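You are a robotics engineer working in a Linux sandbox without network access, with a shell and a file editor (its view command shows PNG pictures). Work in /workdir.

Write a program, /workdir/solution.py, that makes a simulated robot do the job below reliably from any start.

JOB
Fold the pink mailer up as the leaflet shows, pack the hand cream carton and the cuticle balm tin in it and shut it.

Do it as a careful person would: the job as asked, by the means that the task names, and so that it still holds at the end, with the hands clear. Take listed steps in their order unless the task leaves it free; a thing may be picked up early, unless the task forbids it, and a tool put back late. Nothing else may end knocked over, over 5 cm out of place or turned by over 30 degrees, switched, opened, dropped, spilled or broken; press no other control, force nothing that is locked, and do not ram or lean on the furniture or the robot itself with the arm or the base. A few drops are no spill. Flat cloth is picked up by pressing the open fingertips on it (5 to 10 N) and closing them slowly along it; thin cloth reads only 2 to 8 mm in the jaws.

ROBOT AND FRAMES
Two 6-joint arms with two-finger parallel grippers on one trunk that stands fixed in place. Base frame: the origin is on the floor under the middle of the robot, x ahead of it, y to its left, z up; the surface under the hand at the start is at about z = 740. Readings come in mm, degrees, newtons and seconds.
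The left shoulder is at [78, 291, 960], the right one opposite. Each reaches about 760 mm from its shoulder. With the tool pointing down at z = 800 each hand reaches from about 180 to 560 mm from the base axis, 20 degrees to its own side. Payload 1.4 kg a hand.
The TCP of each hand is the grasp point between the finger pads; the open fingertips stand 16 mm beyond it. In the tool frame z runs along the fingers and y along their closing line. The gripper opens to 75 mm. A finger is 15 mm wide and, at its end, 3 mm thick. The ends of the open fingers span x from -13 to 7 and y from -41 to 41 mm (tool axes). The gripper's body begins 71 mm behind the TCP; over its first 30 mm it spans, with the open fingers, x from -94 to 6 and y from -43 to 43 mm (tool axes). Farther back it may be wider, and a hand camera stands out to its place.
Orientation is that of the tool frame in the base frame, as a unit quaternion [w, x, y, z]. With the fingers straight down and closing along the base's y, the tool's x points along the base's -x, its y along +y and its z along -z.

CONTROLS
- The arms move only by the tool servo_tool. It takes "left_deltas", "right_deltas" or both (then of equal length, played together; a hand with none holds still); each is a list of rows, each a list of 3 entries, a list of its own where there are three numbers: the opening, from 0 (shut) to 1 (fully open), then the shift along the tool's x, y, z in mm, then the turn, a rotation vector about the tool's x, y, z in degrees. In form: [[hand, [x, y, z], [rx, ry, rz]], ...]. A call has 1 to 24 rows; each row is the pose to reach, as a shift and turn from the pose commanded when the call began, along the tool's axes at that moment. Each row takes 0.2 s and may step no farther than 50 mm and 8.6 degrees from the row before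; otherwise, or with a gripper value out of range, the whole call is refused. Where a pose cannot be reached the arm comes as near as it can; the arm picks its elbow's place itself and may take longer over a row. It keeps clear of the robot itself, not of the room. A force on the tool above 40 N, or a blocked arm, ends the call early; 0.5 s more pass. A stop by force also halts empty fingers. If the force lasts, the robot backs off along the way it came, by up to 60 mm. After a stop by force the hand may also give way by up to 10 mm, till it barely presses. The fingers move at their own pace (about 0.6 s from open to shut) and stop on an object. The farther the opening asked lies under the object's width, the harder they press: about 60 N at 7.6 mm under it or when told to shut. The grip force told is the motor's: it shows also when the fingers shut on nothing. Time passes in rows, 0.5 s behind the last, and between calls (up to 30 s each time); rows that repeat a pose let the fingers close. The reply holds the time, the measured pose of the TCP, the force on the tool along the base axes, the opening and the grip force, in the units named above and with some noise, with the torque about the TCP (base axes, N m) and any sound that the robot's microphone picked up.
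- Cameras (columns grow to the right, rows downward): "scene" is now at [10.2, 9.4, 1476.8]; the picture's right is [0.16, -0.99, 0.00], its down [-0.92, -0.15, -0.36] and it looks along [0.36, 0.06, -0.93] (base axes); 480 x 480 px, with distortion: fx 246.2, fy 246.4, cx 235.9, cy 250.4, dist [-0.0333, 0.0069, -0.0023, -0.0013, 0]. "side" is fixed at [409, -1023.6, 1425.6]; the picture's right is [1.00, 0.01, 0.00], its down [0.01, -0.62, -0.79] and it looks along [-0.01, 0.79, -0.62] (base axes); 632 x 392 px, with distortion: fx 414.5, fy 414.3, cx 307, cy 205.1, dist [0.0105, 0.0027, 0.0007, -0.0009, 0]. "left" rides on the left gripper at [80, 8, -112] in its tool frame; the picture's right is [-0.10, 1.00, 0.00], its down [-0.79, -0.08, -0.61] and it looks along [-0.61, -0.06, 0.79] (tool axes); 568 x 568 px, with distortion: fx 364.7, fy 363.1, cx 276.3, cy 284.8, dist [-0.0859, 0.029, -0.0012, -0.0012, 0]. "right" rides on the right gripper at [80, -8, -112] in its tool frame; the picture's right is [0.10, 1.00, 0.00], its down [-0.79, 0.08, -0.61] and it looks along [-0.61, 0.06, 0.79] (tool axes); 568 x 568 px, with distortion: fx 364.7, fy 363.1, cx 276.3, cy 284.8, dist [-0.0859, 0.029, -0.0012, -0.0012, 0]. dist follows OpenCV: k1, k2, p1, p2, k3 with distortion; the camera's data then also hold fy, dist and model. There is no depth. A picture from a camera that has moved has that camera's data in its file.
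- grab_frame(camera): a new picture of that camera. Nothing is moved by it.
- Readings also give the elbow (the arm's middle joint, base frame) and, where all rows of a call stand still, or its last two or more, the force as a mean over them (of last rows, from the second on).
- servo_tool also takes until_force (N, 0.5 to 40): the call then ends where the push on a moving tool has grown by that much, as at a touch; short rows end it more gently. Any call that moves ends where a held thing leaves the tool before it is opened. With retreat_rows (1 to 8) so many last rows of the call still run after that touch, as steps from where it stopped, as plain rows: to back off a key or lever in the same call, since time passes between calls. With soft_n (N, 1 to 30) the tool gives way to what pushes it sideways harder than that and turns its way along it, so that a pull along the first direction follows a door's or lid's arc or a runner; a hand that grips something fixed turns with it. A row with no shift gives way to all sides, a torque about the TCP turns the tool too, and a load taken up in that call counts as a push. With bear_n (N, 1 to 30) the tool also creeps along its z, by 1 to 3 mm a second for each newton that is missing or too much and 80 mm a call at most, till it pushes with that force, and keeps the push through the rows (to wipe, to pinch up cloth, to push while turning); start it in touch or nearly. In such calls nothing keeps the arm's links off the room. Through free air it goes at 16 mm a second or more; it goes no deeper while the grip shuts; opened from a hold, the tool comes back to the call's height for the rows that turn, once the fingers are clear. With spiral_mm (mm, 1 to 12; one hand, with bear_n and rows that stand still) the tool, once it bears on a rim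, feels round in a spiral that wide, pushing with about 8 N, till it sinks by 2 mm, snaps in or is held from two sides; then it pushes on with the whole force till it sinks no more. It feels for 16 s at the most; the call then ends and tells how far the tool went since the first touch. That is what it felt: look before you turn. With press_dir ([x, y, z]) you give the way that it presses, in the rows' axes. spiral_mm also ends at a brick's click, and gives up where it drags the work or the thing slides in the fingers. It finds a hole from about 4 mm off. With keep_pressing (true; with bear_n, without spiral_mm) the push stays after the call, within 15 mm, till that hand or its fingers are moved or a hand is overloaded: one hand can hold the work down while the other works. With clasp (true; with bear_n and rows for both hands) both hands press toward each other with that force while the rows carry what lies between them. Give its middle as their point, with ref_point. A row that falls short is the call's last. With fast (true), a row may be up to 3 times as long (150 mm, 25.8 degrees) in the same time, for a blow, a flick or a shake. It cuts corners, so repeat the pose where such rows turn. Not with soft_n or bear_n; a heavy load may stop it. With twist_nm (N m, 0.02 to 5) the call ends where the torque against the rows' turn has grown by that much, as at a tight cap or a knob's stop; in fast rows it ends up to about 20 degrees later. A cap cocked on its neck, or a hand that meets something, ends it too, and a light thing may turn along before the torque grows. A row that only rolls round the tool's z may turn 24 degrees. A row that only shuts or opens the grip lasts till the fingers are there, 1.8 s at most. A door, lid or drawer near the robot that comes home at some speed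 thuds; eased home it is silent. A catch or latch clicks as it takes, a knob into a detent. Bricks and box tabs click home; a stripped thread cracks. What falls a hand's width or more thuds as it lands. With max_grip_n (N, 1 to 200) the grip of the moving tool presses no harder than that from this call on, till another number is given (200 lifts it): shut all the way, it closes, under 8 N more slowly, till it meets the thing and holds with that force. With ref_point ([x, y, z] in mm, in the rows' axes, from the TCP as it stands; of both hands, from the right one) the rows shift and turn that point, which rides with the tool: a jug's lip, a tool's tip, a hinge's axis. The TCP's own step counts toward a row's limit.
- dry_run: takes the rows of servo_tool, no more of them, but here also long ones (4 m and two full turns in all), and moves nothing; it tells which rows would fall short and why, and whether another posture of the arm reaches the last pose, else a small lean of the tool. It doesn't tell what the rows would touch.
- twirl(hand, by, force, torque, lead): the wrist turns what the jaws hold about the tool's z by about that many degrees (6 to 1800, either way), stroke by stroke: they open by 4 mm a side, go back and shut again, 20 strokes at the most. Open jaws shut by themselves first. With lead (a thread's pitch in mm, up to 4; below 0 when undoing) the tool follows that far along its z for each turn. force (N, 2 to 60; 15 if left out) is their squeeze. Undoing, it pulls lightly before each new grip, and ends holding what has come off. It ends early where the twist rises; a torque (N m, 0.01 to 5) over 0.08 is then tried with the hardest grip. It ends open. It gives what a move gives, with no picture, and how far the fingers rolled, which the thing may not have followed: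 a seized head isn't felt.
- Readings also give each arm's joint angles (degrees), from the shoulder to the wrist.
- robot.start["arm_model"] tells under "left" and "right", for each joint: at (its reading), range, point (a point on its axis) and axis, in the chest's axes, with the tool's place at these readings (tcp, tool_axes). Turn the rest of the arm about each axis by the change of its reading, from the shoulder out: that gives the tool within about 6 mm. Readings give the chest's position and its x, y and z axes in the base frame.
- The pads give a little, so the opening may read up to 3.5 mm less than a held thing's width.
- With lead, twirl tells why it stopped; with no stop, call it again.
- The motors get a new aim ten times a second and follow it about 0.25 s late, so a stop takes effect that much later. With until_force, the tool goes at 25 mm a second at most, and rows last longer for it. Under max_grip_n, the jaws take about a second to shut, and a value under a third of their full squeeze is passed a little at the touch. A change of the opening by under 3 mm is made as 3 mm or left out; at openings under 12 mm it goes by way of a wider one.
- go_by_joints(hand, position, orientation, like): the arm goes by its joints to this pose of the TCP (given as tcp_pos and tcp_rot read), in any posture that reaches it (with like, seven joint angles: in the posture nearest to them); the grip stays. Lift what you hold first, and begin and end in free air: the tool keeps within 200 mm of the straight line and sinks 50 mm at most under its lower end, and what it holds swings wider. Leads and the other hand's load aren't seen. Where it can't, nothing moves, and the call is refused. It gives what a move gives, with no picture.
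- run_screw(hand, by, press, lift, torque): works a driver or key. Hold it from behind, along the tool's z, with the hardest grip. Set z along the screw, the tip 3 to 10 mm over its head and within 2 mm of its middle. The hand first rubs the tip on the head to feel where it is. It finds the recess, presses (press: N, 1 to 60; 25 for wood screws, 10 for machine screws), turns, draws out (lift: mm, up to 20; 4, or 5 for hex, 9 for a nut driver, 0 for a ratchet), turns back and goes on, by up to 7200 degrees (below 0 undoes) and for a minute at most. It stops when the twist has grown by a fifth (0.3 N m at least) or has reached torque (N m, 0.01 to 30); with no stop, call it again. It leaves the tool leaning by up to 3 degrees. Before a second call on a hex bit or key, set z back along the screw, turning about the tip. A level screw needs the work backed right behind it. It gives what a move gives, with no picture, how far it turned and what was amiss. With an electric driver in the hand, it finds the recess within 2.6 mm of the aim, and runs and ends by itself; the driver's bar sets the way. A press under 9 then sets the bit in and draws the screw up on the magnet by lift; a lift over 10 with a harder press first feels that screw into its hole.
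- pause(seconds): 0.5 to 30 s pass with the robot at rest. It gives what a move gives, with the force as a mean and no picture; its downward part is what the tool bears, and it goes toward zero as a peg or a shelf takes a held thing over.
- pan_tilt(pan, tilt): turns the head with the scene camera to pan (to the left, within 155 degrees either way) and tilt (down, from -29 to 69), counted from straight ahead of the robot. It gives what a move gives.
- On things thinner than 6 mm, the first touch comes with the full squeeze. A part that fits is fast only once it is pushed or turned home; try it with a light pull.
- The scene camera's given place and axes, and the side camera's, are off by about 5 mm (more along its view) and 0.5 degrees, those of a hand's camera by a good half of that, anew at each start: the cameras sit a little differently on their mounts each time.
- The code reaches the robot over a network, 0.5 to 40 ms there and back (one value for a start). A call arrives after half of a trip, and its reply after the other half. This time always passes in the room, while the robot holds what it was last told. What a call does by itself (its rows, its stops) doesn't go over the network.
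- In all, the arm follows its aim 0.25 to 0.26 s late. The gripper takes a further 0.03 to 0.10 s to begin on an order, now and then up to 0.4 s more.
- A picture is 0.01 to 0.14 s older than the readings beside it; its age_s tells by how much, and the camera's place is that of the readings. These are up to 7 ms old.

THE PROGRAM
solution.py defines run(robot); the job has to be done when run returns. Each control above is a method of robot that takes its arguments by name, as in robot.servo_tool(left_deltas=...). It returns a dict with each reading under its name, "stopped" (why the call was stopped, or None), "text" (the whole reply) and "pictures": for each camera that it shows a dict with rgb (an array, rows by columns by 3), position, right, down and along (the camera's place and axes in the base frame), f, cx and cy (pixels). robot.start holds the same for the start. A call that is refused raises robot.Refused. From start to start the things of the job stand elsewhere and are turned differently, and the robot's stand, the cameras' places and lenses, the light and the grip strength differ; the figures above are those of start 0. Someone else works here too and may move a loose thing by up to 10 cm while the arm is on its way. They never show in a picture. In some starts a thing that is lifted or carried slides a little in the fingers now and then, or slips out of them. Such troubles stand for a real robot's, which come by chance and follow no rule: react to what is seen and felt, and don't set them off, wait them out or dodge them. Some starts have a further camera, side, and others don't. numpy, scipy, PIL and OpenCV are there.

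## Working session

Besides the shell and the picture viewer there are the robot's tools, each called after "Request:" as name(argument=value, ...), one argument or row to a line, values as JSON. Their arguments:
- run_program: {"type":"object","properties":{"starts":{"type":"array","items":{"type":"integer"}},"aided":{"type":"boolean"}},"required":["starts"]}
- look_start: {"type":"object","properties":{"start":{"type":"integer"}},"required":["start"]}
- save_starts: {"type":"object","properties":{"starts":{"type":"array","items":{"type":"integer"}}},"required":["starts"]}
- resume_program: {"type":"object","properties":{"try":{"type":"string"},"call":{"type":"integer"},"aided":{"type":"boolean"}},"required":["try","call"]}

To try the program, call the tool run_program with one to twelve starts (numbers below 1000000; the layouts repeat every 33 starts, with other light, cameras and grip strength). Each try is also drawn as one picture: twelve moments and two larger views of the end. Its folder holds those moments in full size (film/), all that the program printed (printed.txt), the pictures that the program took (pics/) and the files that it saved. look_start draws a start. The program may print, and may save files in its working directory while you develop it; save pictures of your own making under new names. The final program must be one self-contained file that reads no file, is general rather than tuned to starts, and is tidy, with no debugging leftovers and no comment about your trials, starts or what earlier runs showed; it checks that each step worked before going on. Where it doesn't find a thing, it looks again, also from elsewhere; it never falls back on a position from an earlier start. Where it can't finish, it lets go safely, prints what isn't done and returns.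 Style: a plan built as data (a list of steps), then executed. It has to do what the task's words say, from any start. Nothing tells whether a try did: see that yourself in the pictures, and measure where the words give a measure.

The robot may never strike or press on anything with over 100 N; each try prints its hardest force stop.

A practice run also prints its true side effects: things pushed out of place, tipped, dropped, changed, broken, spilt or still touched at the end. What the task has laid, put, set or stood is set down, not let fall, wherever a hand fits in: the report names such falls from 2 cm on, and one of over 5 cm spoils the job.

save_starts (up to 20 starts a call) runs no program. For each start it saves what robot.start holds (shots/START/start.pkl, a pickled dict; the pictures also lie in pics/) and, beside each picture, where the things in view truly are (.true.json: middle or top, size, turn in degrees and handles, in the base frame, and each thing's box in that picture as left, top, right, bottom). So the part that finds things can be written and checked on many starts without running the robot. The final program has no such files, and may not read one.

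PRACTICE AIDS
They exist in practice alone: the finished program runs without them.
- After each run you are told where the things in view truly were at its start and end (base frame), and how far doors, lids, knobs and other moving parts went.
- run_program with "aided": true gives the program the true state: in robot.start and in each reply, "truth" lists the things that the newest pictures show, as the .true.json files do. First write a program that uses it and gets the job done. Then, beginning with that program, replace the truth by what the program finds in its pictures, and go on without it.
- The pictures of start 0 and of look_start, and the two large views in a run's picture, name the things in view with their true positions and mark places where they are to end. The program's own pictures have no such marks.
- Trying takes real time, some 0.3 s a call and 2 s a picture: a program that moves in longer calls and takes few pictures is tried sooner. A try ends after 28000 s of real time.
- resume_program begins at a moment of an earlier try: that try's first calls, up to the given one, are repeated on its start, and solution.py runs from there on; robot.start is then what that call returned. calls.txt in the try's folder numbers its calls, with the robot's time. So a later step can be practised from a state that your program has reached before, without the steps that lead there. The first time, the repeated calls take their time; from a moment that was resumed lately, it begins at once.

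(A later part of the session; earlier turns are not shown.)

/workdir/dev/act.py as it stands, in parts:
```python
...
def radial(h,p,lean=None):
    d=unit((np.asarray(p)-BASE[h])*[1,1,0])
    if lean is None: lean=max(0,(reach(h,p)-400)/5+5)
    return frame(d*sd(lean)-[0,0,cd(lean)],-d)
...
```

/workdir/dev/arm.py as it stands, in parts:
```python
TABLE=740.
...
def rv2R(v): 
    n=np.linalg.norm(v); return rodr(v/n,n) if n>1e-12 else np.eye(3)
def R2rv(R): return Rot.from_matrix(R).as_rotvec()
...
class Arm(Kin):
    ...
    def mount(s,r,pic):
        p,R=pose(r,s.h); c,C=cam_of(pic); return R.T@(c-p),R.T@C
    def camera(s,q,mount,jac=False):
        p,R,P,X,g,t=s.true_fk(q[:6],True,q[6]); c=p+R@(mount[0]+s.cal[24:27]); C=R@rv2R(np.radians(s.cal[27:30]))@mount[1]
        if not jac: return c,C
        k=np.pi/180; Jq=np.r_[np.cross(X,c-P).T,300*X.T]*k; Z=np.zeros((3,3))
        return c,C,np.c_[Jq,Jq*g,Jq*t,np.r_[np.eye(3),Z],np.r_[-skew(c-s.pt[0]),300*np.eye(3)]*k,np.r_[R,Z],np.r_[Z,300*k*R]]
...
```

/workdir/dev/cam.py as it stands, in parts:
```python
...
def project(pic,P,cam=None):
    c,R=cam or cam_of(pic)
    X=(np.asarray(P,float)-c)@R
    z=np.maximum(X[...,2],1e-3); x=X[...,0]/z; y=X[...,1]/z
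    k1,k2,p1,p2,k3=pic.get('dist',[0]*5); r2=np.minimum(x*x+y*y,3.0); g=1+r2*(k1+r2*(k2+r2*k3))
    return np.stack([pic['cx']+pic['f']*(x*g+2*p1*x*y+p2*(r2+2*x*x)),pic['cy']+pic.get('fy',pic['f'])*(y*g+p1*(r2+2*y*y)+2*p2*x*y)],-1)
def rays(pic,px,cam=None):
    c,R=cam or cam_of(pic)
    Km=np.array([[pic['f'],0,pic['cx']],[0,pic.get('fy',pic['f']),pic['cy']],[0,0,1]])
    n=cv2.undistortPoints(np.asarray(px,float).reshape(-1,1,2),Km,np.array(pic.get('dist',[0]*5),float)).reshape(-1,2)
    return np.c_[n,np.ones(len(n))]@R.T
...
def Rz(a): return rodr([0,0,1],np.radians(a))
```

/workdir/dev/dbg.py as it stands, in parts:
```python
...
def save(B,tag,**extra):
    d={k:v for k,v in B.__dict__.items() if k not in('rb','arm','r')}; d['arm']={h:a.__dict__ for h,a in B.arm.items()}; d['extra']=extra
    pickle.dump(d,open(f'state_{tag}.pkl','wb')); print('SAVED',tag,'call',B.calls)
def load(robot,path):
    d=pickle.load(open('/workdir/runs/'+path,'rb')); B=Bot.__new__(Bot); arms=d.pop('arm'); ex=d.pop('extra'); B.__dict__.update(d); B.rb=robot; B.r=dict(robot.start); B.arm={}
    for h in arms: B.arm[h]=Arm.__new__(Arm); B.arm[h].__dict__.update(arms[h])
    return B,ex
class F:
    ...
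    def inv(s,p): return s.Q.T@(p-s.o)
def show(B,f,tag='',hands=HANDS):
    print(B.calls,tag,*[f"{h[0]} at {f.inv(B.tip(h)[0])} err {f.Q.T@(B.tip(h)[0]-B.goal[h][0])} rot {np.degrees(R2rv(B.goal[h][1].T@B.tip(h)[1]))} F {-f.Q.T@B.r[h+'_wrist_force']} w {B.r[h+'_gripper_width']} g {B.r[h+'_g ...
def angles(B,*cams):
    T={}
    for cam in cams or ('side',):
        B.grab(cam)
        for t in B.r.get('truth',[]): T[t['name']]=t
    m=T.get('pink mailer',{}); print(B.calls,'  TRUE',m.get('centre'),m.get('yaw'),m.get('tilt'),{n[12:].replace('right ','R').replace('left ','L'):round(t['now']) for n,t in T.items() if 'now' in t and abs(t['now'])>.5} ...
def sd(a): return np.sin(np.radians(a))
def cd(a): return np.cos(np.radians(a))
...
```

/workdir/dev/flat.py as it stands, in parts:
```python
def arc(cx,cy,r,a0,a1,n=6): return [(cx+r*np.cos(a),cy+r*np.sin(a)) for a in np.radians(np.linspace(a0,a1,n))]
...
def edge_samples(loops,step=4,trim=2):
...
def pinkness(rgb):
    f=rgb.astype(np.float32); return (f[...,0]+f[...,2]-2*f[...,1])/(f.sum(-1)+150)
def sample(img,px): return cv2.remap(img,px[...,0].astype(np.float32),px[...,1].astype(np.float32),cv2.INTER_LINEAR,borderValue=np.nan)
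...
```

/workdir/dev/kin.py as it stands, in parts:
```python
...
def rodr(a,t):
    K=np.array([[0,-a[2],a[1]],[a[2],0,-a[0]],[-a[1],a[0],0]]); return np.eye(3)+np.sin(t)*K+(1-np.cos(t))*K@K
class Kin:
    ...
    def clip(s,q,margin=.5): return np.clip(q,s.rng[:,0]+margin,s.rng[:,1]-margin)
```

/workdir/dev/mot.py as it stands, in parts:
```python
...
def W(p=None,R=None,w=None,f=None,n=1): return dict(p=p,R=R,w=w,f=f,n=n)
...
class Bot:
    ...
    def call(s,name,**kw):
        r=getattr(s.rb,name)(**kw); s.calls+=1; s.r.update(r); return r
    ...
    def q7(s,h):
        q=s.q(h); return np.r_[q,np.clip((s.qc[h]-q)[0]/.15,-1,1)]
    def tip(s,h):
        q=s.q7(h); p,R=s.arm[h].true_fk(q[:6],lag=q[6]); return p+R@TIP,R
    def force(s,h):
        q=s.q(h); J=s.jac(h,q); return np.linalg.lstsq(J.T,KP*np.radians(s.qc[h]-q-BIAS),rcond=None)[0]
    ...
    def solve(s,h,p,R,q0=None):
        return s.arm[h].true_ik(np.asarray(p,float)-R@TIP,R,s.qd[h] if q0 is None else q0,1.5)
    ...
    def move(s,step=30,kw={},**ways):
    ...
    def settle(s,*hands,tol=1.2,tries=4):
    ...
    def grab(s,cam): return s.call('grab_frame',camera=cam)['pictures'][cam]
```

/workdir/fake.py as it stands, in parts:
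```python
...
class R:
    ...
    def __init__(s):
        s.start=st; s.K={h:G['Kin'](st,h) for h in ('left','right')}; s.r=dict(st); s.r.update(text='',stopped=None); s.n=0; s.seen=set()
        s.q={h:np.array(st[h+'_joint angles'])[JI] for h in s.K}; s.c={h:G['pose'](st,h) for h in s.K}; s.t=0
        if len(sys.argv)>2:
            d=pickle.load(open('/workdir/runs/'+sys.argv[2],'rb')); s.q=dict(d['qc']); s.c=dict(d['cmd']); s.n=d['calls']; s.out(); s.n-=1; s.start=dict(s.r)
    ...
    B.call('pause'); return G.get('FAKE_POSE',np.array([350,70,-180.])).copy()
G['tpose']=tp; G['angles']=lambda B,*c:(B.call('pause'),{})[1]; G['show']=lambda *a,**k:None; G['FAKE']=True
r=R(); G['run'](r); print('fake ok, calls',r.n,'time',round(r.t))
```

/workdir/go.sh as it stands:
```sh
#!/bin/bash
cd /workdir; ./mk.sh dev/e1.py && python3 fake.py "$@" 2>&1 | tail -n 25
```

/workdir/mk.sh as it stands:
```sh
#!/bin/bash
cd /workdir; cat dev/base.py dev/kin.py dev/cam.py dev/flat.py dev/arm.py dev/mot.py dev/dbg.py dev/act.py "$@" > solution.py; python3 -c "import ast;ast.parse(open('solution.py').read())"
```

```bash
cd /workdir; cat dev/t4.py | head -12; cat > dev/model.py <<'E'
HALF_T=1.5
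def mirror(pts): return [(-u,v) for u,v in pts]
def whole(pts): return pts+mirror(pts)[::-1]
# name: parent, a point of the crease, the way from the crease into the panel, outline
PANELS={'floor':(None,None,None,whole([(93.3,-56.5),(93.3,56.5)])),
 'front':('floor',(0,-56.5),(0,-1),whole(arc(0,-119,10,75,0,4)+[(90,-119),(90,-56.5)])),
 'back':('floor',(0,56.5),(0,1),whole([(90,56.5),(90,119.7)])),
 'lid':('back',(0,119.7),(0,1),whole([(82,119.7),(82,229.2)])),
 'tuck':('lid',(0,229.2),(0,1),whole([(78,229.2)]+arc(58,265,20,0,90,4)))}
EAR=[(90,117),(118,115.3),(142,101.7),(142,63.5),(138.5,60),(90,60)]
for side,k in (('left',-1),('right',1)):
    for name,parent,at,pts in (('front ear','front',90,[(u,-v) for u,v in EAR]),('back ear','back',90,EAR),
        ('outer','floor',93.3,[(93.3,-58),(156.3,-58),(156.3,58),(93.3,58)]),
        ('top',side+' outer',156.3,[(156.3,-54),(163.1,-54),(163.1,54),(156.3,54)]),
        ('inner',side+' top',163.1,[(163.1,-54),(223,-51.5),(223,51.5),(163.1,54)]),
        ('wing','lid',82,[(82,121.5),(90,122.5),(100,126.2),(114.2,137),(125.7,151.2),(136,169.5),(136,203),(82,221)])):
        PANELS[side+' '+name]=(parent,(k*at,0),(k,0),[(k*u,v) for u,v in pts])
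CREASES=list(PANELS)[1:]
def panel_frames(x):
    """x: the floor's x, y, yaw and the crease angles -> each panel's rotation and shift from blank coordinates"""
    T={'floor':(Rz(x[2]),np.array([x[0],x[1],TABLE]))}
    for name,a in zip(CREASES,x[3:]):
        parent,at,out,_=PANELS[name]; R,t=T[parent]; o=np.array([*at,HALF_T]); Q=rodr([out[1],-out[0],0],np.radians(a))
        T[name]=(R@Q,t+R@(o-Q@o))
    return T
def rim_samples(step=5):
    S=[]
    for i,(name,(_,_,_,pts)) in enumerate(PANELS.items()):
        L=np.array(pts,float); area=np.sum(L[:,0]*np.roll(L[:,1],-1)-L[:,1]*np.roll(L[:,0],-1))
        P,N=edge_samples([L if area>0 else L[::-1]],step,2.5); S+=[np.c_[P,N,np.full(len(P),i)]]
    return np.vstack(S)
RIM=rim_samples()
def place(x,P,idx):
    T=list(panel_frames(x).values()); R=np.array([t[0] for t in T])[idx]; t=np.array([t[1] for t in T])[idx]
    return np.einsum('nij,nj->ni',R,P)+t
def first_hit(x,origin,dirs,skip):
    """distance (in lengths of dirs) to the first panel along each ray, leaving out the ray's own panel"""
    best=np.full(len(dirs),np.inf)
    for i,(name,(R,t)) in enumerate(panel_frames(x).items()):
        o=R.T@(origin-t); d=dirs@R; L=np.array(PANELS[name][3],float)
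        for z in (0,2*HALF_T):
            k=(z-o[2])/np.where(np.abs(d[:,2])<1e-9,1e-9,d[:,2]); p=o[:2]+d[:,:2]*k[:,None]; inside=np.zeros(len(d),bool)
            for a,b in zip(L,np.roll(L,-1,0)):
                if a[1]!=b[1]: inside^=((a[1]>p[:,1])!=(b[1]>p[:,1]))&(p[:,0]<a[0]+(p[:,1]-a[1])*(b[0]-a[0])/(b[1]-a[1]))
            best=np.where(inside&(k>0)&(skip!=i),np.minimum(best,k),best)
    return best
def visible_rim(x,pic,cam):
    """rim points seen from a camera: blank coordinates, panel, image normal, and whether other card lies behind them"""
    idx=RIM[:,4].astype(int); zero=np.zeros((len(RIM),1)); P=np.c_[RIM[:,:2],zero]; N=np.c_[RIM[:,2:4],zero]
    X=place(x,P,idx); a=project(pic,X,cam); t=project(pic,place(x,P+np.cross([0,0,1],N),idx),cam)-a; scale=np.linalg.norm(t,axis=1)
    m=np.c_[t[:,1],-t[:,0]]/(scale[:,None]+1e-9); m*=np.sign(((project(pic,place(x,P+N*5,idx),cam)-a)*m).sum(1))[:,None]
    P[:,2]=2*HALF_T*(((project(pic,place(x,P+[0,0,2*HALF_T],idx),cam)-a)*m).sum(1)>0)
    X=place(x,P,idx); a=project(pic,X,cam); h,w=pic['rgb'].shape[:2]; depth=(X-cam[0])@cam[1][:,2]
    ok=(depth>30)&(a[:,0]>4)&(a[:,0]<w-4)&(a[:,1]>4)&(a[:,1]<h-4)&(scale*depth/pic['f']>.3)
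    P,idx,m,a,X,depth=[v[ok] for v in (P,idx,m,a,X,depth)]
    if not len(P): return P,idx,m,np.zeros(0,bool)
    seen=first_hit(x,cam[0],X-cam[0],idx)>1-1/depth
    behind=np.minimum(*[first_hit(x,cam[0],rays(pic,a+m*k,cam),idx) for k in (2.5,6)])
    ok=seen&(behind>depth+8)
    return P[ok],idx[ok],m[ok],np.isfinite(behind[ok])
def nudged(cam,d): return cam[0]+d[:3],rv2R(d[3:]/300)@cam[1]
def match_rim(x,view,cam,reach):
    pic=view['pic']; P,idx,m,inner=visible_rim(x,pic,cam)
    if not len(P): return P,idx,m,m,np.zeros(0)
    a=project(pic,place(x,P,idx),cam); s=np.arange(-reach-2,reach+2.1,.5); px=a[:,None]+m[:,None]*s[None,:,None]
    pink,val=[sample(view[k],px) for k in ('pink','val')]; v0,v1=val[:,:-6],val[:,6:]
    outer=(pink[:,:-6]-pink[:,6:])/.035*(v1>.35*v0)
    shade=np.abs(v0-v1)/(v0+v1)/.02*(np.minimum(pink[:,:-6],pink[:,6:])>view['level'])
    g=np.nan_to_num(np.where(inner[:,None],shade,outer))
    k=np.clip((g*(1-.4*(s[3:-3]/reach)**2)).argmax(1),1,g.shape[1]-2); i=np.arange(len(k)); g0,g1,g2=g[i,k-1],g[i,k],g[i,k+1]
    off=s[k+3]+.5*np.clip(.5*(g0-g2)/np.minimum(g0-2*g1+g2,-1e-6),-1,1)
    return P,idx,m,a+m*off[:,None],(g1>1)*np.where(inner,.3,1)
def make_view(pic,cam,sigma):
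    pink=cv2.GaussianBlur(pinkness(pic['rgb']),(0,0),.8)
    return dict(pic=pic,cam=cam,sigma=np.array(sigma,float),pink=pink,val=cv2.GaussianBlur(pic['rgb'].astype(np.float32).mean(-1),(0,0),.8),level=.05)
def fit_mailer(x0,sigma,views,reaches=(16,10,6,3,3)):
    n=len(x0); sig=np.r_[sigma,np.concatenate([v['sigma'] for v in views])]; y0=np.r_[x0,np.zeros(6*len(views))]; y=y0.copy(); free=np.flatnonzero(sig>0)
    for reach in reaches:
        M=[match_rim(y[:n],v,nudged(v['cam'],y[n+6*i:n+6*i+6]),reach) for i,v in enumerate(views)]
        def res(y): return np.concatenate([((project(v['pic'],place(y[:n],P,idx),nudged(v['cam'],y[n+6*i:n+6*i+6]))-e)*m).sum(1) for i,(v,(P,idx,m,e,_)) in enumerate(zip(views,M))])
        r=res(y); J=np.array([(res(y+.01*np.eye(len(y))[k])-r)/.01 for k in free]).T; w0=np.concatenate([m[4] for m in M]); d=np.zeros(len(free))
        for _ in range(5):
            w=w0/(1+((r+J@d)/(reach/5))**2)/(reach/2)**2; H=J.T@(J*w[:,None])+np.diag(1/sig[free]**2)
            d=-np.linalg.solve(H,J.T@(w*r)+(y-y0)[free]/sig[free]**2)
        y[free]+=d
    good=(w0>0)&(np.abs(r+J@d)<1.5); idx=np.concatenate([m[1] for m in M]); sd_=np.zeros(len(y)); sd_[free]=np.sqrt(np.diag(np.linalg.inv(H)))
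    return dict(x=y[:n],sigma=sd_[:n],cams=y[n:].reshape(-1,6),good=np.bincount(idx,good,len(PANELS)),seen=np.bincount(idx,minlength=len(PANELS)),M=M)
E
cat >> dev/dbg.py <<'E'
def handview(B,h,sigma=(.7,.7,.7,1,1,1)):
    pic=B.grab(h); return make_view(pic,B.arm[h].camera(B.q7(h),B.arm[h].mount(B.r,pic)),sigma)
def locate(B,h,bp,ang={}):
    if 'FAKE' in globals(): B.call('pause'); return bp
    x=np.r_[bp,[ang.get(c,0) for c in CREASES]]; r=fit_mailer(x,np.r_[8,8,3,np.zeros(16)],[handview(B,h)])
    print(B.calls,'locate',h,r['x'][:3]-bp,r['sigma'][:3],r['cams'][0],int(r['good'].sum()),r['seen'].sum()); return r['x'][:3]
def tips(B,h,f,tag=''):
    p,R=B.tip(h); y=R[:,1]*B.r[h+'_gripper_width']/2
    print(B.calls,tag,'tips',f.inv(p+y),f.inv(p-y),'rot',np.degrees(R2rv(B.goal[h][1].T@R)),'grip',B.r[h+'_grip_force'],'F',-f.Q.T@B.r[h+'_wrist_force'])
E
sed -i 's#dev/mot.py dev/dbg.py#dev/mot.py dev/model.py dev/dbg.py#' mk.sh; sed -i "s/s.r.update(text='',/s.r.update(text='t:',/; s/G\['show'\]=/G['show']=G['tips']=/" fake.py
cat > dev/e1.py <<'E'
def run(robot):
    B,ex=load(robot,'023_start32/state_a.pkl'); bp=ex['bp']; f=F(bp); h='left'
    B.move(right=[W([330,-250,850],radial('right',[330,-250,850]))])
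    def S(vi,z,t,w,g=None,f_=None,n=1):
        R=f.R([0,-sd(t),-cd(t)],[1,0,0]); y=R[:,1]*np.sign(R[:,1]@f.Q[:,1])
        return W(f.P(-25,vi,z)-y*w/2,R,w if g is None else g,f_,n)
    B.move(left=[S(-47.5,60,-2,75)]); bp=locate(B,h,bp); f=F(bp)
    B.move(left=[S(-47.5,9,-2,75)]); B.settle(h); bp=locate(B,h,bp); f=F(bp)
    B.move(left=[S(-47.5,7,-2,75)]); B.settle(h); tips(B,h,f)
    B.move(left=[S(-47.5,2,-2,75),S(-47.5,2,-2,75,None,[0,0,-14])]); tips(B,h,f)
    B.move(left=[S(-47.5,2,-2,71.5,0,n=4)],kw=dict(max_grip_n=12)); tips(B,h,f)
    save(B,'a',bp=bp)
    for t in (8,20,35,50):
        w=62.5*np.sqrt(1-(9/62.5*sd(t))**2)+9*cd(t)
        B.move(left=[S(-47.5,3,t,w,0)],step=12); tips(B,h,f,t); angles(B,'side')
    save(B,'b',bp=bp)
    B.move(left=[S(-47.5,3,t,w,75,n=3)]); angles(B,'side')
    save(B,'c',bp=bp)
E
./go.sh 32 023_start32/state_a.pkl
```

```text
exec(open('dev/util.py').read()); exec(open('dev/flat.py').read())
P,N=edge_samples([outline()]+[s for s in SLOTS]); 
U,V=np.meshgrid(np.arange(-10,240,.25),np.arange(300,-135,-.25)); G=np.stack([U,V,0*U+3],-1)
out=[]; ims=[]
for s in (32,1,18):
    st,log=pickle.load(open(f'runs/006_start{s}/log.pkl','rb')); c,a=true_pose(s)
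    Pw=np.c_[P,0*P[:,0]+3]@Rz(a).T+c; Nw=np.c_[N,0*P[:,0]]@Rz(a).T
    for h,cmd,r,pic in log:
        if pic is None: continue
        c0=cam_of(pic); cam,n,nn,med,H=refine_cam(pic,c0,Pw,Nw)
        r['cmd']=cmd; out.append((s,h,r,c0,cam,n,nn,med,H))
pickle.dump(out,open('dev/pnp.pkl','wb'))
SAVED a call 27
Traceback (most recent call last):
  File "/workdir/fake.py", line 42, in <module>
    r=R(); G['run'](r); print('fake ok, calls',r.n,'time',round(r.t))
           ~~~~~~~~^^^
  File "<string>", line 408, in run
  File "<string>", line 202, in move
Unreachable: ('left', array([375.3, 139.3, 767.5]), array([ 38.5,  70.9,  53.9,  86.5, 121.5,  51.1]), np.float64(12.859275797454488))
```

```bash
cd /workdir; python3 - <<'E'
s=open('dev/e1.py').read()
s=s.replace("R=f.R([0,-sd(t),-cd(t)],[1,0,0]);","l=max(0,t-8)*.3; R=f.R([-sd(l),-sd(t)*cd(l),-cd(t)*cd(l)],[1,0,0]);").replace("f.P(-25,","f.P(35,")
open('dev/e1.py','w').write(s)
E
./go.sh 32 023_start32/state_a.pkl
```

```text
SAVED a call 27
SAVED b call 35
SAVED c call 37
fake ok, calls 37 time 20
```

Request:
resume_program(
  try="runs/023_start32",
  call=11,
  aided=true,
)

```text
start 32: the program ran to its end; ended at 39 s after 21 calls; force stops 0; side effects: ac box is still touched; ac box front is still touched; picture: runs/024_start32/film.png
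truly, at the start (base frame, mm): pink mailer middle [424.0, -33.0, 741.0], turned -81.0 degrees; hand cream carton middle [510.0, 248.0, 750.0], turned -178.0 degrees; pink mailer inside top [427.0, -32.0, 743.0], turned -81.0 degrees; cuticle balm tin middle [546.0, -325.0, 749.0], turned -139.0 degrees; pink mailer left inner wall middle [393.0, 159.0, 741.0], turned to 0.0 degrees (shut 90.0, open 0.0); pink mailer right inner wall middle [454.0, -224.0, 741.0], turned to 0.0 degrees (shut 90.0, open 0.0); pink mailer left wall top middle [399.0, 125.0, 741.0], turned to 0.0 degrees (shut 90.0, open 0.0); pink mailer right wall top middle [448.0, -191.0, 741.0], turned to 0.0 degrees (shut 90.0, open 0.0); pink mailer right front ear middle [356.0, -160.0, 741.0], turned to -0.0 degrees (shut 90.0, open 0.0)
truly, at the end (base frame, mm): pink mailer middle [351.0, 66.0, 742.0], turned -180.0 degrees; hand cream carton middle [510.0, 248.0, 750.0], turned -178.0 degrees; pink mailer inside top [351.0, 62.0, 743.0], turned -180.0 degrees; cuticle balm tin middle [546.0, -325.0, 749.0], turned -139.0 degrees; pink mailer front wall middle [351.0, 154.0, 744.0], turned to 4.4 degrees (shut 90.0, open 0.0); pink mailer right front ear middle [236.0, 152.0, 744.0], turned to 0.3 degrees (shut 90.0, open 0.0); pink mailer right outer wall middle [226.0, 65.0, 742.0], turned to 0.4 degrees (shut 90.0, open 0.0); pink mailer tuck flap middle [352.0, -191.0, 742.0], turned to 0.0 degrees (shut 90.0, open 0.0); pink mailer right wall top middle [191.0, 65.0, 742.0], turned to 0.2 degrees (shut 90.0, open 0.0); pink mailer left front ear middle [466.0, 153.0, 744.0], turned to 0.1 degrees (shut 90.0, open 0.0); pink mailer back wall middle [352.0, -22.0, 742.0], turned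 to -0.1 degrees (shut 90.0, open 0.0); pink mailer right inner wall middle [157.0, 65.0, 742.0], turned to -0.0 degrees (shut 90.0, open 0.0); pink mailer right back ear middle [237.0, -21.0, 742.0], turned to 0.1 degrees (shut 90.0, open 0.0); pink mailer left outer wall middle [476.0, 67.0, 742.0], turned to 0.1 degrees (shut 90.0, open 0.0); pink mailer lid middle [352.0, -108.0, 742.0], turned to 0.0 degrees (shut 90.0, open 0.0); pink mailer right lid wing middle [247.0, -109.0, 742.0], turned to 0.1 degrees (shut 90.0, open 0.0)
truly, parts that move: pink mailer left inner wall turns from 90 (shut) to 0 (open) degrees: 0 at the start, 0 to 0 on the way, -0 at the end; pink mailer right inner wall turns from 90 (shut) to 0 (open) degrees: 0 at the start, 0 to 0 on the way, -0 at the end; pink mailer left wall top turns from 90 (shut) to 0 (open) degrees: 0 at the start, 0 to 0 on the way, 0 at the end; pink mailer right wall top turns from 90 (shut) to 0 (open) degrees: 0 at the start, 0 to 0.3 on the way, 0.2 at the end; pink mailer right front ear turns from 90 (shut) to 0 (open) degrees: -0 at the start, -0 to 0.3 on the way, 0.3 at the end; pink mailer left outer wall turns from 90 (shut) to 0 (open) degrees: -0 at the start, -0 to 0.1 on the way, 0.1 at the end; pink mailer left front ear turns from 90 (shut) to 0 (open) degrees: -0 at the start, -0.1 to 0.1 on the way, 0.1 at the end; pink mailer left back ear turns from 90 (shut) to 0 (open) degrees: 0 at the start, 0 to 0.2 on the way, 0.2 at the end
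14 locate left [-2.2 -0.5 -0.1] [1.2 0.9 0.2] [0.  0.  0.  0.2 0.3 0. ] 103 140
18 locate left [-0.5  0.4  0.1] [1.3 0.9 0.2] [ 0.  -0.   0.2 -0.4 -0.3 -0. ] 56 129
20  tips [  35.4 -121.5    4. ] [ 35.4 -46.6   6.7] rot [ 0.1 -0.2  0. ] grip 0.0 F [ 1.1 -0.6  0.7]
21  tips [  35.7 -123.7   -0.8] [ 35.6 -48.8   1.4] rot [-0.3  0.  -0.1] grip 0.0 F [ -1.5   0.2 -17.8]
22  tips [  35.9 -120.2   -0.7] [ 35.6 -50.8   1.4] rot [-0.2  0.3 -0.2] grip 10.9 F [ -1.4   2.6 -17.1]
SAVED a call 22
23 8 tips [  35.4 -118.1   10.7] [ 35.1 -49.6   2. ] rot [ 0.7  0.5 -0.2] grip 8.8 F [ -1.8   4.8 -15.5]
24   TRUE [351.0, 65.0, 741.0] -179.0 0 {'front wall': 11}
25 20 tips [  33.8 -102.1   19.3] [ 33.7 -53.8   2.5] rot [ 0.9  0.4 -0.2] grip 0.0 F [ -0.9   2.  -11.1]
26   TRUE [351.0, 63.0, 742.0] -179.0 0 {'front wall': 4}
27 35 tips [ 34.1 -78.8  17. ] [ 33.6 -56.3   2.7] rot [ 2.4  0.3 -1.4] grip 0.0 F [ -1.6   2.5 -14.1]
28   TRUE [351.0, 64.0, 742.0] -180.0 0 {'front wall': 4}
29 50 tips [ 33.4 -57.3   2.5] [ 33.4 -57.3   2.5] rot [ 3.9  0.3 -3.5] grip 43.2 F [-3.3  5.5 -9.4]
30   TRUE [351.0, 66.0, 742.0] -180.0 0 {'front wall': 4}
SAVED b call 30
32   TRUE [351.0, 66.0, 742.0] -180.0 0 {'front wall': 4}
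SAVED c call 32
```

```bash
cd /workdir; cat > dev/e1.py <<'E'
def run(robot):
    B,ex=load(robot,'024_start32/state_a.pkl'); bp=ex['bp']; f=F(bp); h='left'
    def S(vi,z,t,w,g=None,f_=None,n=1):
        l=max(0,t-8)*.3; R=f.R([-sd(l),-sd(t)*cd(l),-cd(t)*cd(l)],[1,0,0]); y=R[:,1]*np.sign(R[:,1]@f.Q[:,1])
        return W(f.P(35,vi,z)-y*w/2,R,w if g is None else g,f_,n)
    wd=lambda t,d=7:62.5*np.sqrt(1-(d/62.5*sd(t))**2)+d*cd(t)
    B.move(left=[S(-49.5,2,-2,69.5,0,[0,0,-20],2)]+[S(-49.5,3,t,wd(t),0) for t in (10,25,40)],step=18,kw=dict(max_grip_n=18)); tips(B,h,f,40); angles(B,'side')
    B.move(left=[S(-49.5,3,40,wd(40),75,n=3)]); angles(B,'side')
    save(B,'c',bp=bp)
E
./go.sh 32 024_start32/state_a.pkl
```

```text
SAVED c call 26
fake ok, calls 26 time 4
```

Request:
resume_program(
  try="runs/024_start32",
  call=22,
  aided=true,
)

```text
start 32: the program ran to its end; ended at 45 s after 4 calls; force stops 0; side effects: ac box is still touched; ac box front is still touched; picture: runs/025_start32/film.png
truly, at the start (base frame, mm): pink mailer middle [424.0, -33.0, 741.0], turned -81.0 degrees; hand cream carton middle [510.0, 248.0, 750.0], turned -178.0 degrees; pink mailer inside top [427.0, -32.0, 743.0], turned -81.0 degrees; cuticle balm tin middle [546.0, -325.0, 749.0], turned -139.0 degrees; pink mailer left inner wall middle [393.0, 159.0, 741.0], turned to 0.0 degrees (shut 90.0, open 0.0); pink mailer right inner wall middle [454.0, -224.0, 741.0], turned to 0.0 degrees (shut 90.0, open 0.0); pink mailer left wall top middle [399.0, 125.0, 741.0], turned to 0.0 degrees (shut 90.0, open 0.0); pink mailer right wall top middle [448.0, -191.0, 741.0], turned to 0.0 degrees (shut 90.0, open 0.0); pink mailer right front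 ear middle [356.0, -160.0, 741.0], turned to -0.0 degrees (shut 90.0, open 0.0)
truly, at the end (base frame, mm): pink mailer middle [351.0, 62.0, 742.0], turned -179.0 degrees; hand cream carton middle [510.0, 248.0, 750.0], turned -178.0 degrees; cuticle balm tin middle [546.0, -325.0, 749.0], turned -139.0 degrees; pink mailer front wall middle [349.0, 147.0, 752.0], turned to 19.4 degrees (shut 90.0, open 0.0); pink mailer right front ear middle [234.0, 145.0, 751.0], turned to 0.2 degrees (shut 90.0, open 0.0); pink mailer right outer wall middle [226.0, 60.0, 742.0], turned to 0.3 degrees (shut 90.0, open 0.0); pink mailer tuck flap middle [355.0, -196.0, 742.0], turned to 0.0 degrees (shut 90.0, open 0.0); pink mailer right wall top middle [191.0, 59.0, 742.0], turned to 0.3 degrees (shut 90.0, open 0.0); pink mailer left front ear middle [464.0, 148.0, 751.0], turned to 0.1 degrees (shut 90.0, open 0.0); pink mailer back wall middle [352.0, -27.0, 742.0], turned to -0.1 degrees (shut 90.0, open 0.0); pink mailer right inner wall middle [156.0, 59.0, 742.0], turned to -0.0 degrees (shut 90.0, open 0.0); pink mailer right back ear middle [237.0, -27.0, 742.0], turned to 0.1 degrees (shut 90.0, open 0.0); pink mailer left outer wall middle [476.0, 63.0, 742.0], turned to 0.2 degrees (shut 90.0, open 0.0); pink mailer lid middle [353.0, -113.0, 742.0], turned to -0.0 degrees (shut 90.0, open 0.0); pink mailer right lid wing middle [248.0, -115.0, 742.0], turned to 0.1 degrees (shut 90.0, open 0.0); pink mailer left wall top middle [510.0, 64.0, 742.0], turned to -0.0 degrees (shut 90.0, open 0.0)
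truly, parts that move: pink mailer left inner wall turns from 90 (shut) to 0 (open) degrees: 0 at the start, 0 to 0 on the way, -0 at the end; pink mailer right inner wall turns from 90 (shut) to 0 (open) degrees: 0 at the start, 0 to 0 on the way, -0 at the end; pink mailer left wall top turns from 90 (shut) to 0 (open) degrees: 0 at the start, 0 to 0 on the way, -0 at the end; pink mailer right wall top turns from 90 (shut) to 0 (open) degrees: 0 at the start, 0 to 0.3 on the way, 0.3 at the end; pink mailer right front ear turns from 90 (shut) to 0 (open) degrees: -0 at the start, -0 to 0.2 on the way, 0.2 at the end; pink mailer left front ear turns from 90 (shut) to 0 (open) degrees: -0 at the start, -0 to 0.1 on the way, 0.1 at the end; pink mailer right back ear turns from 90 (shut) to 0 (open) degrees: -0 at the start, -0 to 0.1 on the way, 0.1 at the end; pink mailer right outer wall turns from 90 (shut) to 0 (open) degrees: 0 at the start, 0 to 0.3 on the way, 0.3 at the end
23 40 tips [ 36.2 -97.2  39. ] [ 35.7 -51.5   2.2] rot [ 1.   1.1 -0.7] grip 15.8 F [  1.6   3.1 -18.2]
24   TRUE [351.0, 62.0, 741.0] -179.0 0 {'front wall': 42}
26   TRUE [351.0, 62.0, 742.0] -179.0 0 {'front wall': 19}
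SAVED c call 26
```

```bash
cd /workdir; cat > dev/e1.py <<'E'
def run(robot):
    B,ex=load(robot,'025_start32/state_c.pkl'); bp=ex['bp']+[0,-1,0]; f=F(bp); h='left'
    p,R=B.tip(h); B.move(left=[W(f=[0,0,0]),W(p+f.Q@[0,-15,40])],kw=dict(max_grip_n=200)); angles(B,'side')
    Rw=f.R([-.1,sd(50),-cd(50)],[1,0,0]); y=Rw[:,1]*np.sign(Rw[2,1])
    def A(t,r=50,w=30,fo=0):
        return W(f.P(35,-56.5-r*cd(t)-1.5*sd(t),1.5+r*sd(t)-1.5*cd(t))+y*w/2,Rw,w,f.Q@[0,fo*sd(t),fo*cd(t)])
    Rh=f.R([0,-sd(30),-cd(30)],[1,0,0])
    B.move(left=[W(f.P(35,-150,70),Rw,30),A(7,80),A(9,50)],right=[W(f.P(-35,30,50),Rh,0),W(f.P(-35,30,6)),W(f.P(-35,30,3),f=[0,0,-12])]); show(B,f,'in'); angles(B,'side')
    for t in (30,50,70,90,105):
        B.move(left=[A(t-10),A(t)],step=15); show(B,f,t,[h]); print('    ',f.Q.T@B.force(h)[:3]); angles(B,'side')
    save(B,'a',bp=bp)
    B.move(left=[A(90),A(70)],step=15); angles(B,'side')
    save(B,'b',bp=bp)
E
./go.sh 32 025_start32/state_c.pkl
```

```text
     [ 0.6  0.2 -0. ]
     [ 0.6  0.2 -0.1]
     [ 0.6  0.1 -0.1]
     [ 0.6  0.1 -0.1]
     [ 0.6  0.  -0.1]
SAVED a call 40
SAVED b call 42
fake ok, calls 42 time 12
```

Request:
resume_program(
  try="runs/025_start32",
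  call=26,
  aided=true,
)

```text
start 32: the program ran to its end; ended at 58 s after 16 calls; force stops 0; side effects: ac box is still touched; ac box front is still touched; picture: runs/026_start32/film.png
truly, at the start (base frame, mm): pink mailer middle [424.0, -33.0, 741.0], turned -81.0 degrees; hand cream carton middle [510.0, 248.0, 750.0], turned -178.0 degrees; pink mailer inside top [427.0, -32.0, 743.0], turned -81.0 degrees; cuticle balm tin middle [546.0, -325.0, 749.0], turned -139.0 degrees; pink mailer left inner wall middle [393.0, 159.0, 741.0], turned to 0.0 degrees (shut 90.0, open 0.0); pink mailer right inner wall middle [454.0, -224.0, 741.0], turned to 0.0 degrees (shut 90.0, open 0.0); pink mailer left wall top middle [399.0, 125.0, 741.0], turned to 0.0 degrees (shut 90.0, open 0.0); pink mailer right wall top middle [448.0, -191.0, 741.0], turned to 0.0 degrees (shut 90.0, open 0.0); pink mailer right front ear middle [356.0, -160.0, 741.0], turned to -0.0 degrees (shut 90.0, open 0.0)
truly, at the end (base frame, mm): pink mailer middle [348.0, 63.0, 741.0], turned -179.0 degrees; hand cream carton middle [510.0, 248.0, 750.0], turned -178.0 degrees; pink mailer inside top [348.0, 59.0, 743.0], turned -179.0 degrees; cuticle balm tin middle [546.0, -325.0, 749.0], turned -139.0 degrees; pink mailer front wall middle [346.0, 135.0, 769.0], turned to 60.5 degrees (shut 90.0, open 0.0); pink mailer back wall middle [350.0, -25.0, 741.0], turned to 0.0 degrees (shut 90.0, open 0.0); pink mailer right front ear middle [232.0, 132.0, 768.0], turned to 0.1 degrees (shut 90.0, open 0.0); pink mailer left back ear middle [465.0, -21.0, 742.0], turned to 0.2 degrees (shut 90.0, open 0.0); pink mailer left outer wall middle [473.0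, 65.0, 742.0], turned to 0.0 degrees (shut 90.0, open 0.0); pink mailer left wall top middle [508.0, 66.0, 742.0], turned to -0.0 degrees (shut 90.0, open 0.0); pink mailer right outer wall middle [223.0, 60.0, 742.0], turned to 0.3 degrees (shut 90.0, open 0.0); pink mailer lid middle [352.0, -112.0, 742.0], turned to 0.0 degrees (shut 90.0, open 0.0); pink mailer left front ear middle [461.0, 137.0, 768.0], turned to 0.0 degrees (shut 90.0, open 0.0); pink mailer left lid wing middle [457.0, -110.0, 742.0], turned to 0.1 degrees (shut 90.0, open 0.0); pink mailer right back ear middle [235.0, -26.0, 742.0], turned to 0.2 degrees (shut 90.0, open 0.0); pink mailer right wall top middle [188.0, 59.0, 742.0], turned to 0.2 degrees (shut 90.0, open 0.0)
truly, parts that move: pink mailer left inner wall turns from 90 (shut) to 0 (open) degrees: 0 at the start, 0 to 0 on the way, 0 at the end; pink mailer right inner wall turns from 90 (shut) to 0 (open) degrees: 0 at the start, 0 to 0 on the way, -0 at the end; pink mailer left wall top turns from 90 (shut) to 0 (open) degrees: 0 at the start, 0 to 0 on the way, -0 at the end; pink mailer right wall top turns from 90 (shut) to 0 (open) degrees: 0 at the start, 0 to 0.3 on the way, 0.2 at the end; pink mailer right front ear turns from 90 (shut) to 0 (open) degrees: -0 at the start, -0 to 0.2 on the way, 0.1 at the end; pink mailer front wall turns from 90 (shut) to 0 (open) degrees: 0.1 at the start, 0.1 to 90.2 on the way, 60.5 at the end; pink mailer right outer wall turns from 90 (shut) to 0 (open) degrees: 0.1 at the start, -0.3 to 0.3 on the way, 0.3 at the end; pink mailer tuck flap turns from 90 (shut) to 0 (open) degrees: 0 at the start, 0 to 0 on the way, 0 at the end
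28   TRUE [349.0, 64.0, 742.0] -179.0 0 {'front wall': 19}
29 in l at [ 36.1 -96.5  20. ] err [1.1 0.  0.7] rot [ 0.1  0.  -0. ] F [2.  1.3 0.6] w 29.5 g 0.1 r at [-32.9  34.6   1.2] err [ 2.1  4.6 -1.8] rot [1.4 0.1 0.1] F [ -0.3  -0.2 -14.2] w 0.0 g 42.9
30   TRUE [348.0, 64.0, 741.0] -179.0 0 {'front wall': 19}
31 30 l at [ 36.3 -92.5  33.3] err [ 1.3 -1.6 -3.3] rot [-0.8  0.1  0.1] F [2.7 1.  3. ] w 29.9 g 0.2
     [5.5 2.8 6.2]
32   TRUE [348.0, 64.0, 741.0] -179.0 0 {'front wall': 28}
33 50 l at [ 36.1 -86.4  42.7] err [ 1.1 -6.3 -7.6] rot [-2.2 -0.1 -0.2] F [2.  3.8 3.8] w 29.9 g 0.7
     [6.4 5.1 6.6]
34   TRUE [348.0, 64.0, 742.0] -179.0 0 {'front wall': 38}
35 70 l at [ 36.4 -78.2  47.6] err [  1.4 -12.9 -11.8] rot [-3.9 -0.4 -0.4] F [-0.3  6.   1.6] w 30.2 g 1.6
     [7.3 9.5 5.1]
36   TRUE [348.0, 63.0, 742.0] -179.0 0 {'front wall': 47}
37 90 l at [ 36.4 -62.9  51.8] err [  1.4 -14.6 -11.2] rot [-4.1 -0.8 -0.9] F [1.2 5.7 0.3] w 29.9 g 1.3
     [3.8 9.5 2.1]
38   TRUE [348.0, 63.0, 741.0] -179.0 0 {'front wall': 65}
39 105 l at [ 36.4 -45.9  54.4] err [  1.4 -10.6  -7.3] rot [-3.  -0.6 -1.3] F [-0.3  5.8 -1.2] w 29.9 g 1.2
     [-1.2  7.6 -7.1]
40   TRUE [348.0, 63.0, 741.0] -179.0 0 {'front wall': 90}
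SAVED a call 40
42   TRUE [348.0, 63.0, 741.0] -179.0 0 {'front wall': 60}
SAVED b call 42
```

```bash
cd /workdir; cat > dev/e1.py <<'E'
def run(robot):
    B,ex=load(robot,'026_start32/state_b.pkl'); bp=ex['bp']+[-2,0,0]; f=F(bp); h='left'
    Rw=f.R([-.1,sd(50),-cd(50)],[1,0,0]); y=Rw[:,1]*np.sign(Rw[2,1])
    def A(t,r=47,w=40,fo=0):
        return W(f.P(35,-56.5-r*cd(t)-1.5*sd(t),1.5+r*sd(t)-1.5*cd(t))+y*w/2,Rw,w,f.Q@[0,fo*sd(t),fo*cd(t)])
    B.move(left=[A(45)]); angles(B,'side')
    for t in (105,115,125):
        B.move(left=[A(70),A(t-25,fo=3),A(t,fo=5)],step=15); tips(B,h,f,t); angles(B,'side')
        B.move(left=[A(t-25),A(t-55)],step=15); angles(B,'side')
    B.call('pause',seconds=20); angles(B,'side')
    B.move(left=[W(f.P(35,-130,120))],right=[W(f=[0,0,0]),W(f.P(-35,80,120))]); angles(B,'left','right','scene','side')
    save(B,'b',bp=bp)
E
./go.sh 32 026_start32/state_b.pkl
```

```text
SAVED b call 60
fake ok, calls 60 time 12
```

Request:
resume_program(
  try="runs/026_start32",
  call=42,
  aided=true,
)

```text
start 32: the program ran to its end; ended at 91 s after 21 calls; force stops 0; side effects: none; picture: runs/027_start32/film.png
truly, at the start (base frame, mm): pink mailer middle [424.0, -33.0, 741.0], turned -81.0 degrees; hand cream carton middle [510.0, 248.0, 750.0], turned -178.0 degrees; pink mailer inside top [427.0, -32.0, 743.0], turned -81.0 degrees; cuticle balm tin middle [546.0, -325.0, 749.0], turned -139.0 degrees; pink mailer left inner wall middle [393.0, 159.0, 741.0], turned to 0.0 degrees (shut 90.0, open 0.0); pink mailer right inner wall middle [454.0, -224.0, 741.0], turned to 0.0 degrees (shut 90.0, open 0.0); pink mailer left wall top middle [399.0, 125.0, 741.0], turned to 0.0 degrees (shut 90.0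, open 0.0); pink mailer right wall top middle [448.0, -191.0, 741.0], turned to 0.0 degrees (shut 90.0, open 0.0); pink mailer right front ear middle [356.0, -160.0, 741.0], turned to -0.0 degrees (shut 90.0, open 0.0)
truly, at the end (base frame, mm): pink mailer middle [348.0, 63.0, 742.0], turned -179.0 degrees; hand cream carton middle [510.0, 248.0, 750.0], turned -178.0 degrees; pink mailer inside top [348.0, 59.0, 743.0], turned -179.0 degrees; cuticle balm tin middle [546.0, -325.0, 749.0], turned -139.0 degrees; pink mailer front wall middle [347.0, 135.0, 769.0], turned to 60.4 degrees (shut 90.0, open 0.0); pink mailer back wall middle [350.0, -25.0, 742.0], turned to 0.0 degrees (shut 90.0, open 0.0); pink mailer right front ear middle [232.0, 132.0, 768.0], turned to 0.1 degrees (shut 90.0, open 0.0); pink mailer left back ear middle [465.0, -21.0, 742.0], turned to 0.2 degrees (shut 90.0, open 0.0); pink mailer lid middle [352.0, -111.0, 742.0], turned to -0.0 degrees (shut 90.0, open 0.0); pink mailer left lid wing middle [457.0, -109.0, 742.0], turned to 0.1 degrees (shut 90.0, open 0.0); pink mailer left outer wall middle [473.0, 66.0, 742.0], turned to 0.0 degrees (shut 90.0, open 0.0); pink mailer left front ear middle [461.0, 137.0, 768.0], turned to 0.0 degrees (shut 90.0, open 0.0); pink mailer right back ear middle [235.0, -26.0, 742.0], turned to 0.1 degrees (shut 90.0, open 0.0); pink mailer left wall top middle [508.0, 67.0, 742.0], turned to -0.0 degrees (shut 90.0, open 0.0); pink mailer right lid wing middle [247.0, -114.0, 742.0], turned to 0.2 degrees (shut 90.0, open 0.0); pink mailer tuck flap middle [354.0, -194.0, 742.0], turned to 0.0 degrees (shut 90.0, open 0.0)
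truly, parts that move: pink mailer left inner wall turns from 90 (shut) to 0 (open) degrees: 0 at the start, 0 to 0 on the way, 0 at the end; pink mailer right inner wall turns from 90 (shut) to 0 (open) degrees: 0 at the start, 0 to 0 on the way, -0 at the end; pink mailer left wall top turns from 90 (shut) to 0 (open) degrees: 0 at the start, 0 to 0 on the way, -0 at the end; pink mailer right wall top turns from 90 (shut) to 0 (open) degrees: 0 at the start, 0 to 0.3 on the way, 0.2 at the end; pink mailer right front ear turns from 90 (shut) to 0 (open) degrees: -0 at the start, -0 to 0.2 on the way, 0.1 at the end; pink mailer front wall turns from 90 (shut) to 0 (open) degrees: 0.1 at the start, 0.1 to 122.8 on the way, 60.4 at the end; pink mailer right outer wall turns from 90 (shut) to 0 (open) degrees: 0.1 at the start, -0.3 to 0.3 on the way, 0.3 at the end; pink mailer tuck flap turns from 90 (shut) to 0 (open) degrees: 0 at the start, 0 to 0 on the way, 0 at the end
44   TRUE [348.0, 63.0, 741.0] -179.0 0 {'front wall': 43}
45 105 tips [ 35.2 -45.6  45.8] [ 35.3 -19.8  76.3] rot [-0.1 -0.1  0.1] grip 1.1 F [ 1.3  4.5 -3. ]
46   TRUE [348.0, 63.0, 741.0] -179.0 0 {'front wall': 104}
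48   TRUE [348.0, 63.0, 741.0] -179.0 0 {'front wall': 50}
49 115 tips [ 38.4 -39.9  40.3] [ 38.1 -13.9  70.7] rot [-0.6  0.4 -0.3] grip 0.9 F [-2.   4.6 -4.3]
50   TRUE [348.0, 63.0, 741.0] -179.0 0 {'front wall': 113}
52   TRUE [348.0, 63.0, 741.0] -179.0 0 {'front wall': 57}
53 125 tips [ 36.6 -34.5  35.9] [36.3 -8.2 66. ] rot [-1.3 -0.2 -0.4] grip 0.3 F [-0.3  4.8 -3.4]
54   TRUE [348.0, 63.0, 741.0] -179.0 0 {'front wall': 123}
56   TRUE [348.0, 63.0, 741.0] -179.0 0 {'front wall': 66}
58   TRUE [348.0, 63.0, 741.0] -179.0 0 {'front wall': 66}
63   TRUE [348.0, 63.0, 742.0] -179.0 0 {'front wall': 60}
SAVED b call 63
```

```bash
cd /workdir; cat > dev/e1.py <<'E'
def run(robot):
    B,ex=load(robot,'027_start32/state_b.pkl'); bp=ex['bp']; f=F(bp); h='left'
    Rw=f.R([-.1,sd(45),-cd(45)],[1,0,0]); y=Rw[:,1]*np.sign(Rw[2,1])
    def A(t,r=45,w=40,fo=0):
        return W(f.P(35,-56.5-r*cd(t)-1.5*sd(t),1.5+r*sd(t)-1.5*cd(t))+y*w/2,Rw,w,f.Q@[0,fo*sd(t),fo*cd(t)])
    B.move(left=[A(45,90),A(40)],right=[W(f.P(-55,35,6)),W(f.P(-55,35,3),f=[0,0,-12])]); angles(B,'side')
    for t,hold in ((125,20),(150,0),(175,0),(175,20)):
        B.move(left=[A(a,fo=0 if a<70 else 5) for a in np.linspace(55,t,6)],step=15); tips(B,h,f,t); angles(B,'side')
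        if hold: B.call('pause',seconds=hold)
        B.move(left=[A(a) for a in np.linspace(t-15,40,6)],step=15); angles(B,'side')
    B.call('pause',seconds=20); angles(B,'side')
    B.move(left=[W(f.P(35,-130,50)),W(f.P(35,-130,120))],right=[W(f=[0,0,0]),W(f.P(-35,80,120))]); angles(B,'side')
    save(B,'b',bp=bp)
E
./go.sh 32 027_start32/state_b.pkl
```

```text
   ## step 86 right 0 52.92070513562474 7.969162253896066
SAVED b call 87
fake ok, calls 87 time 22
```

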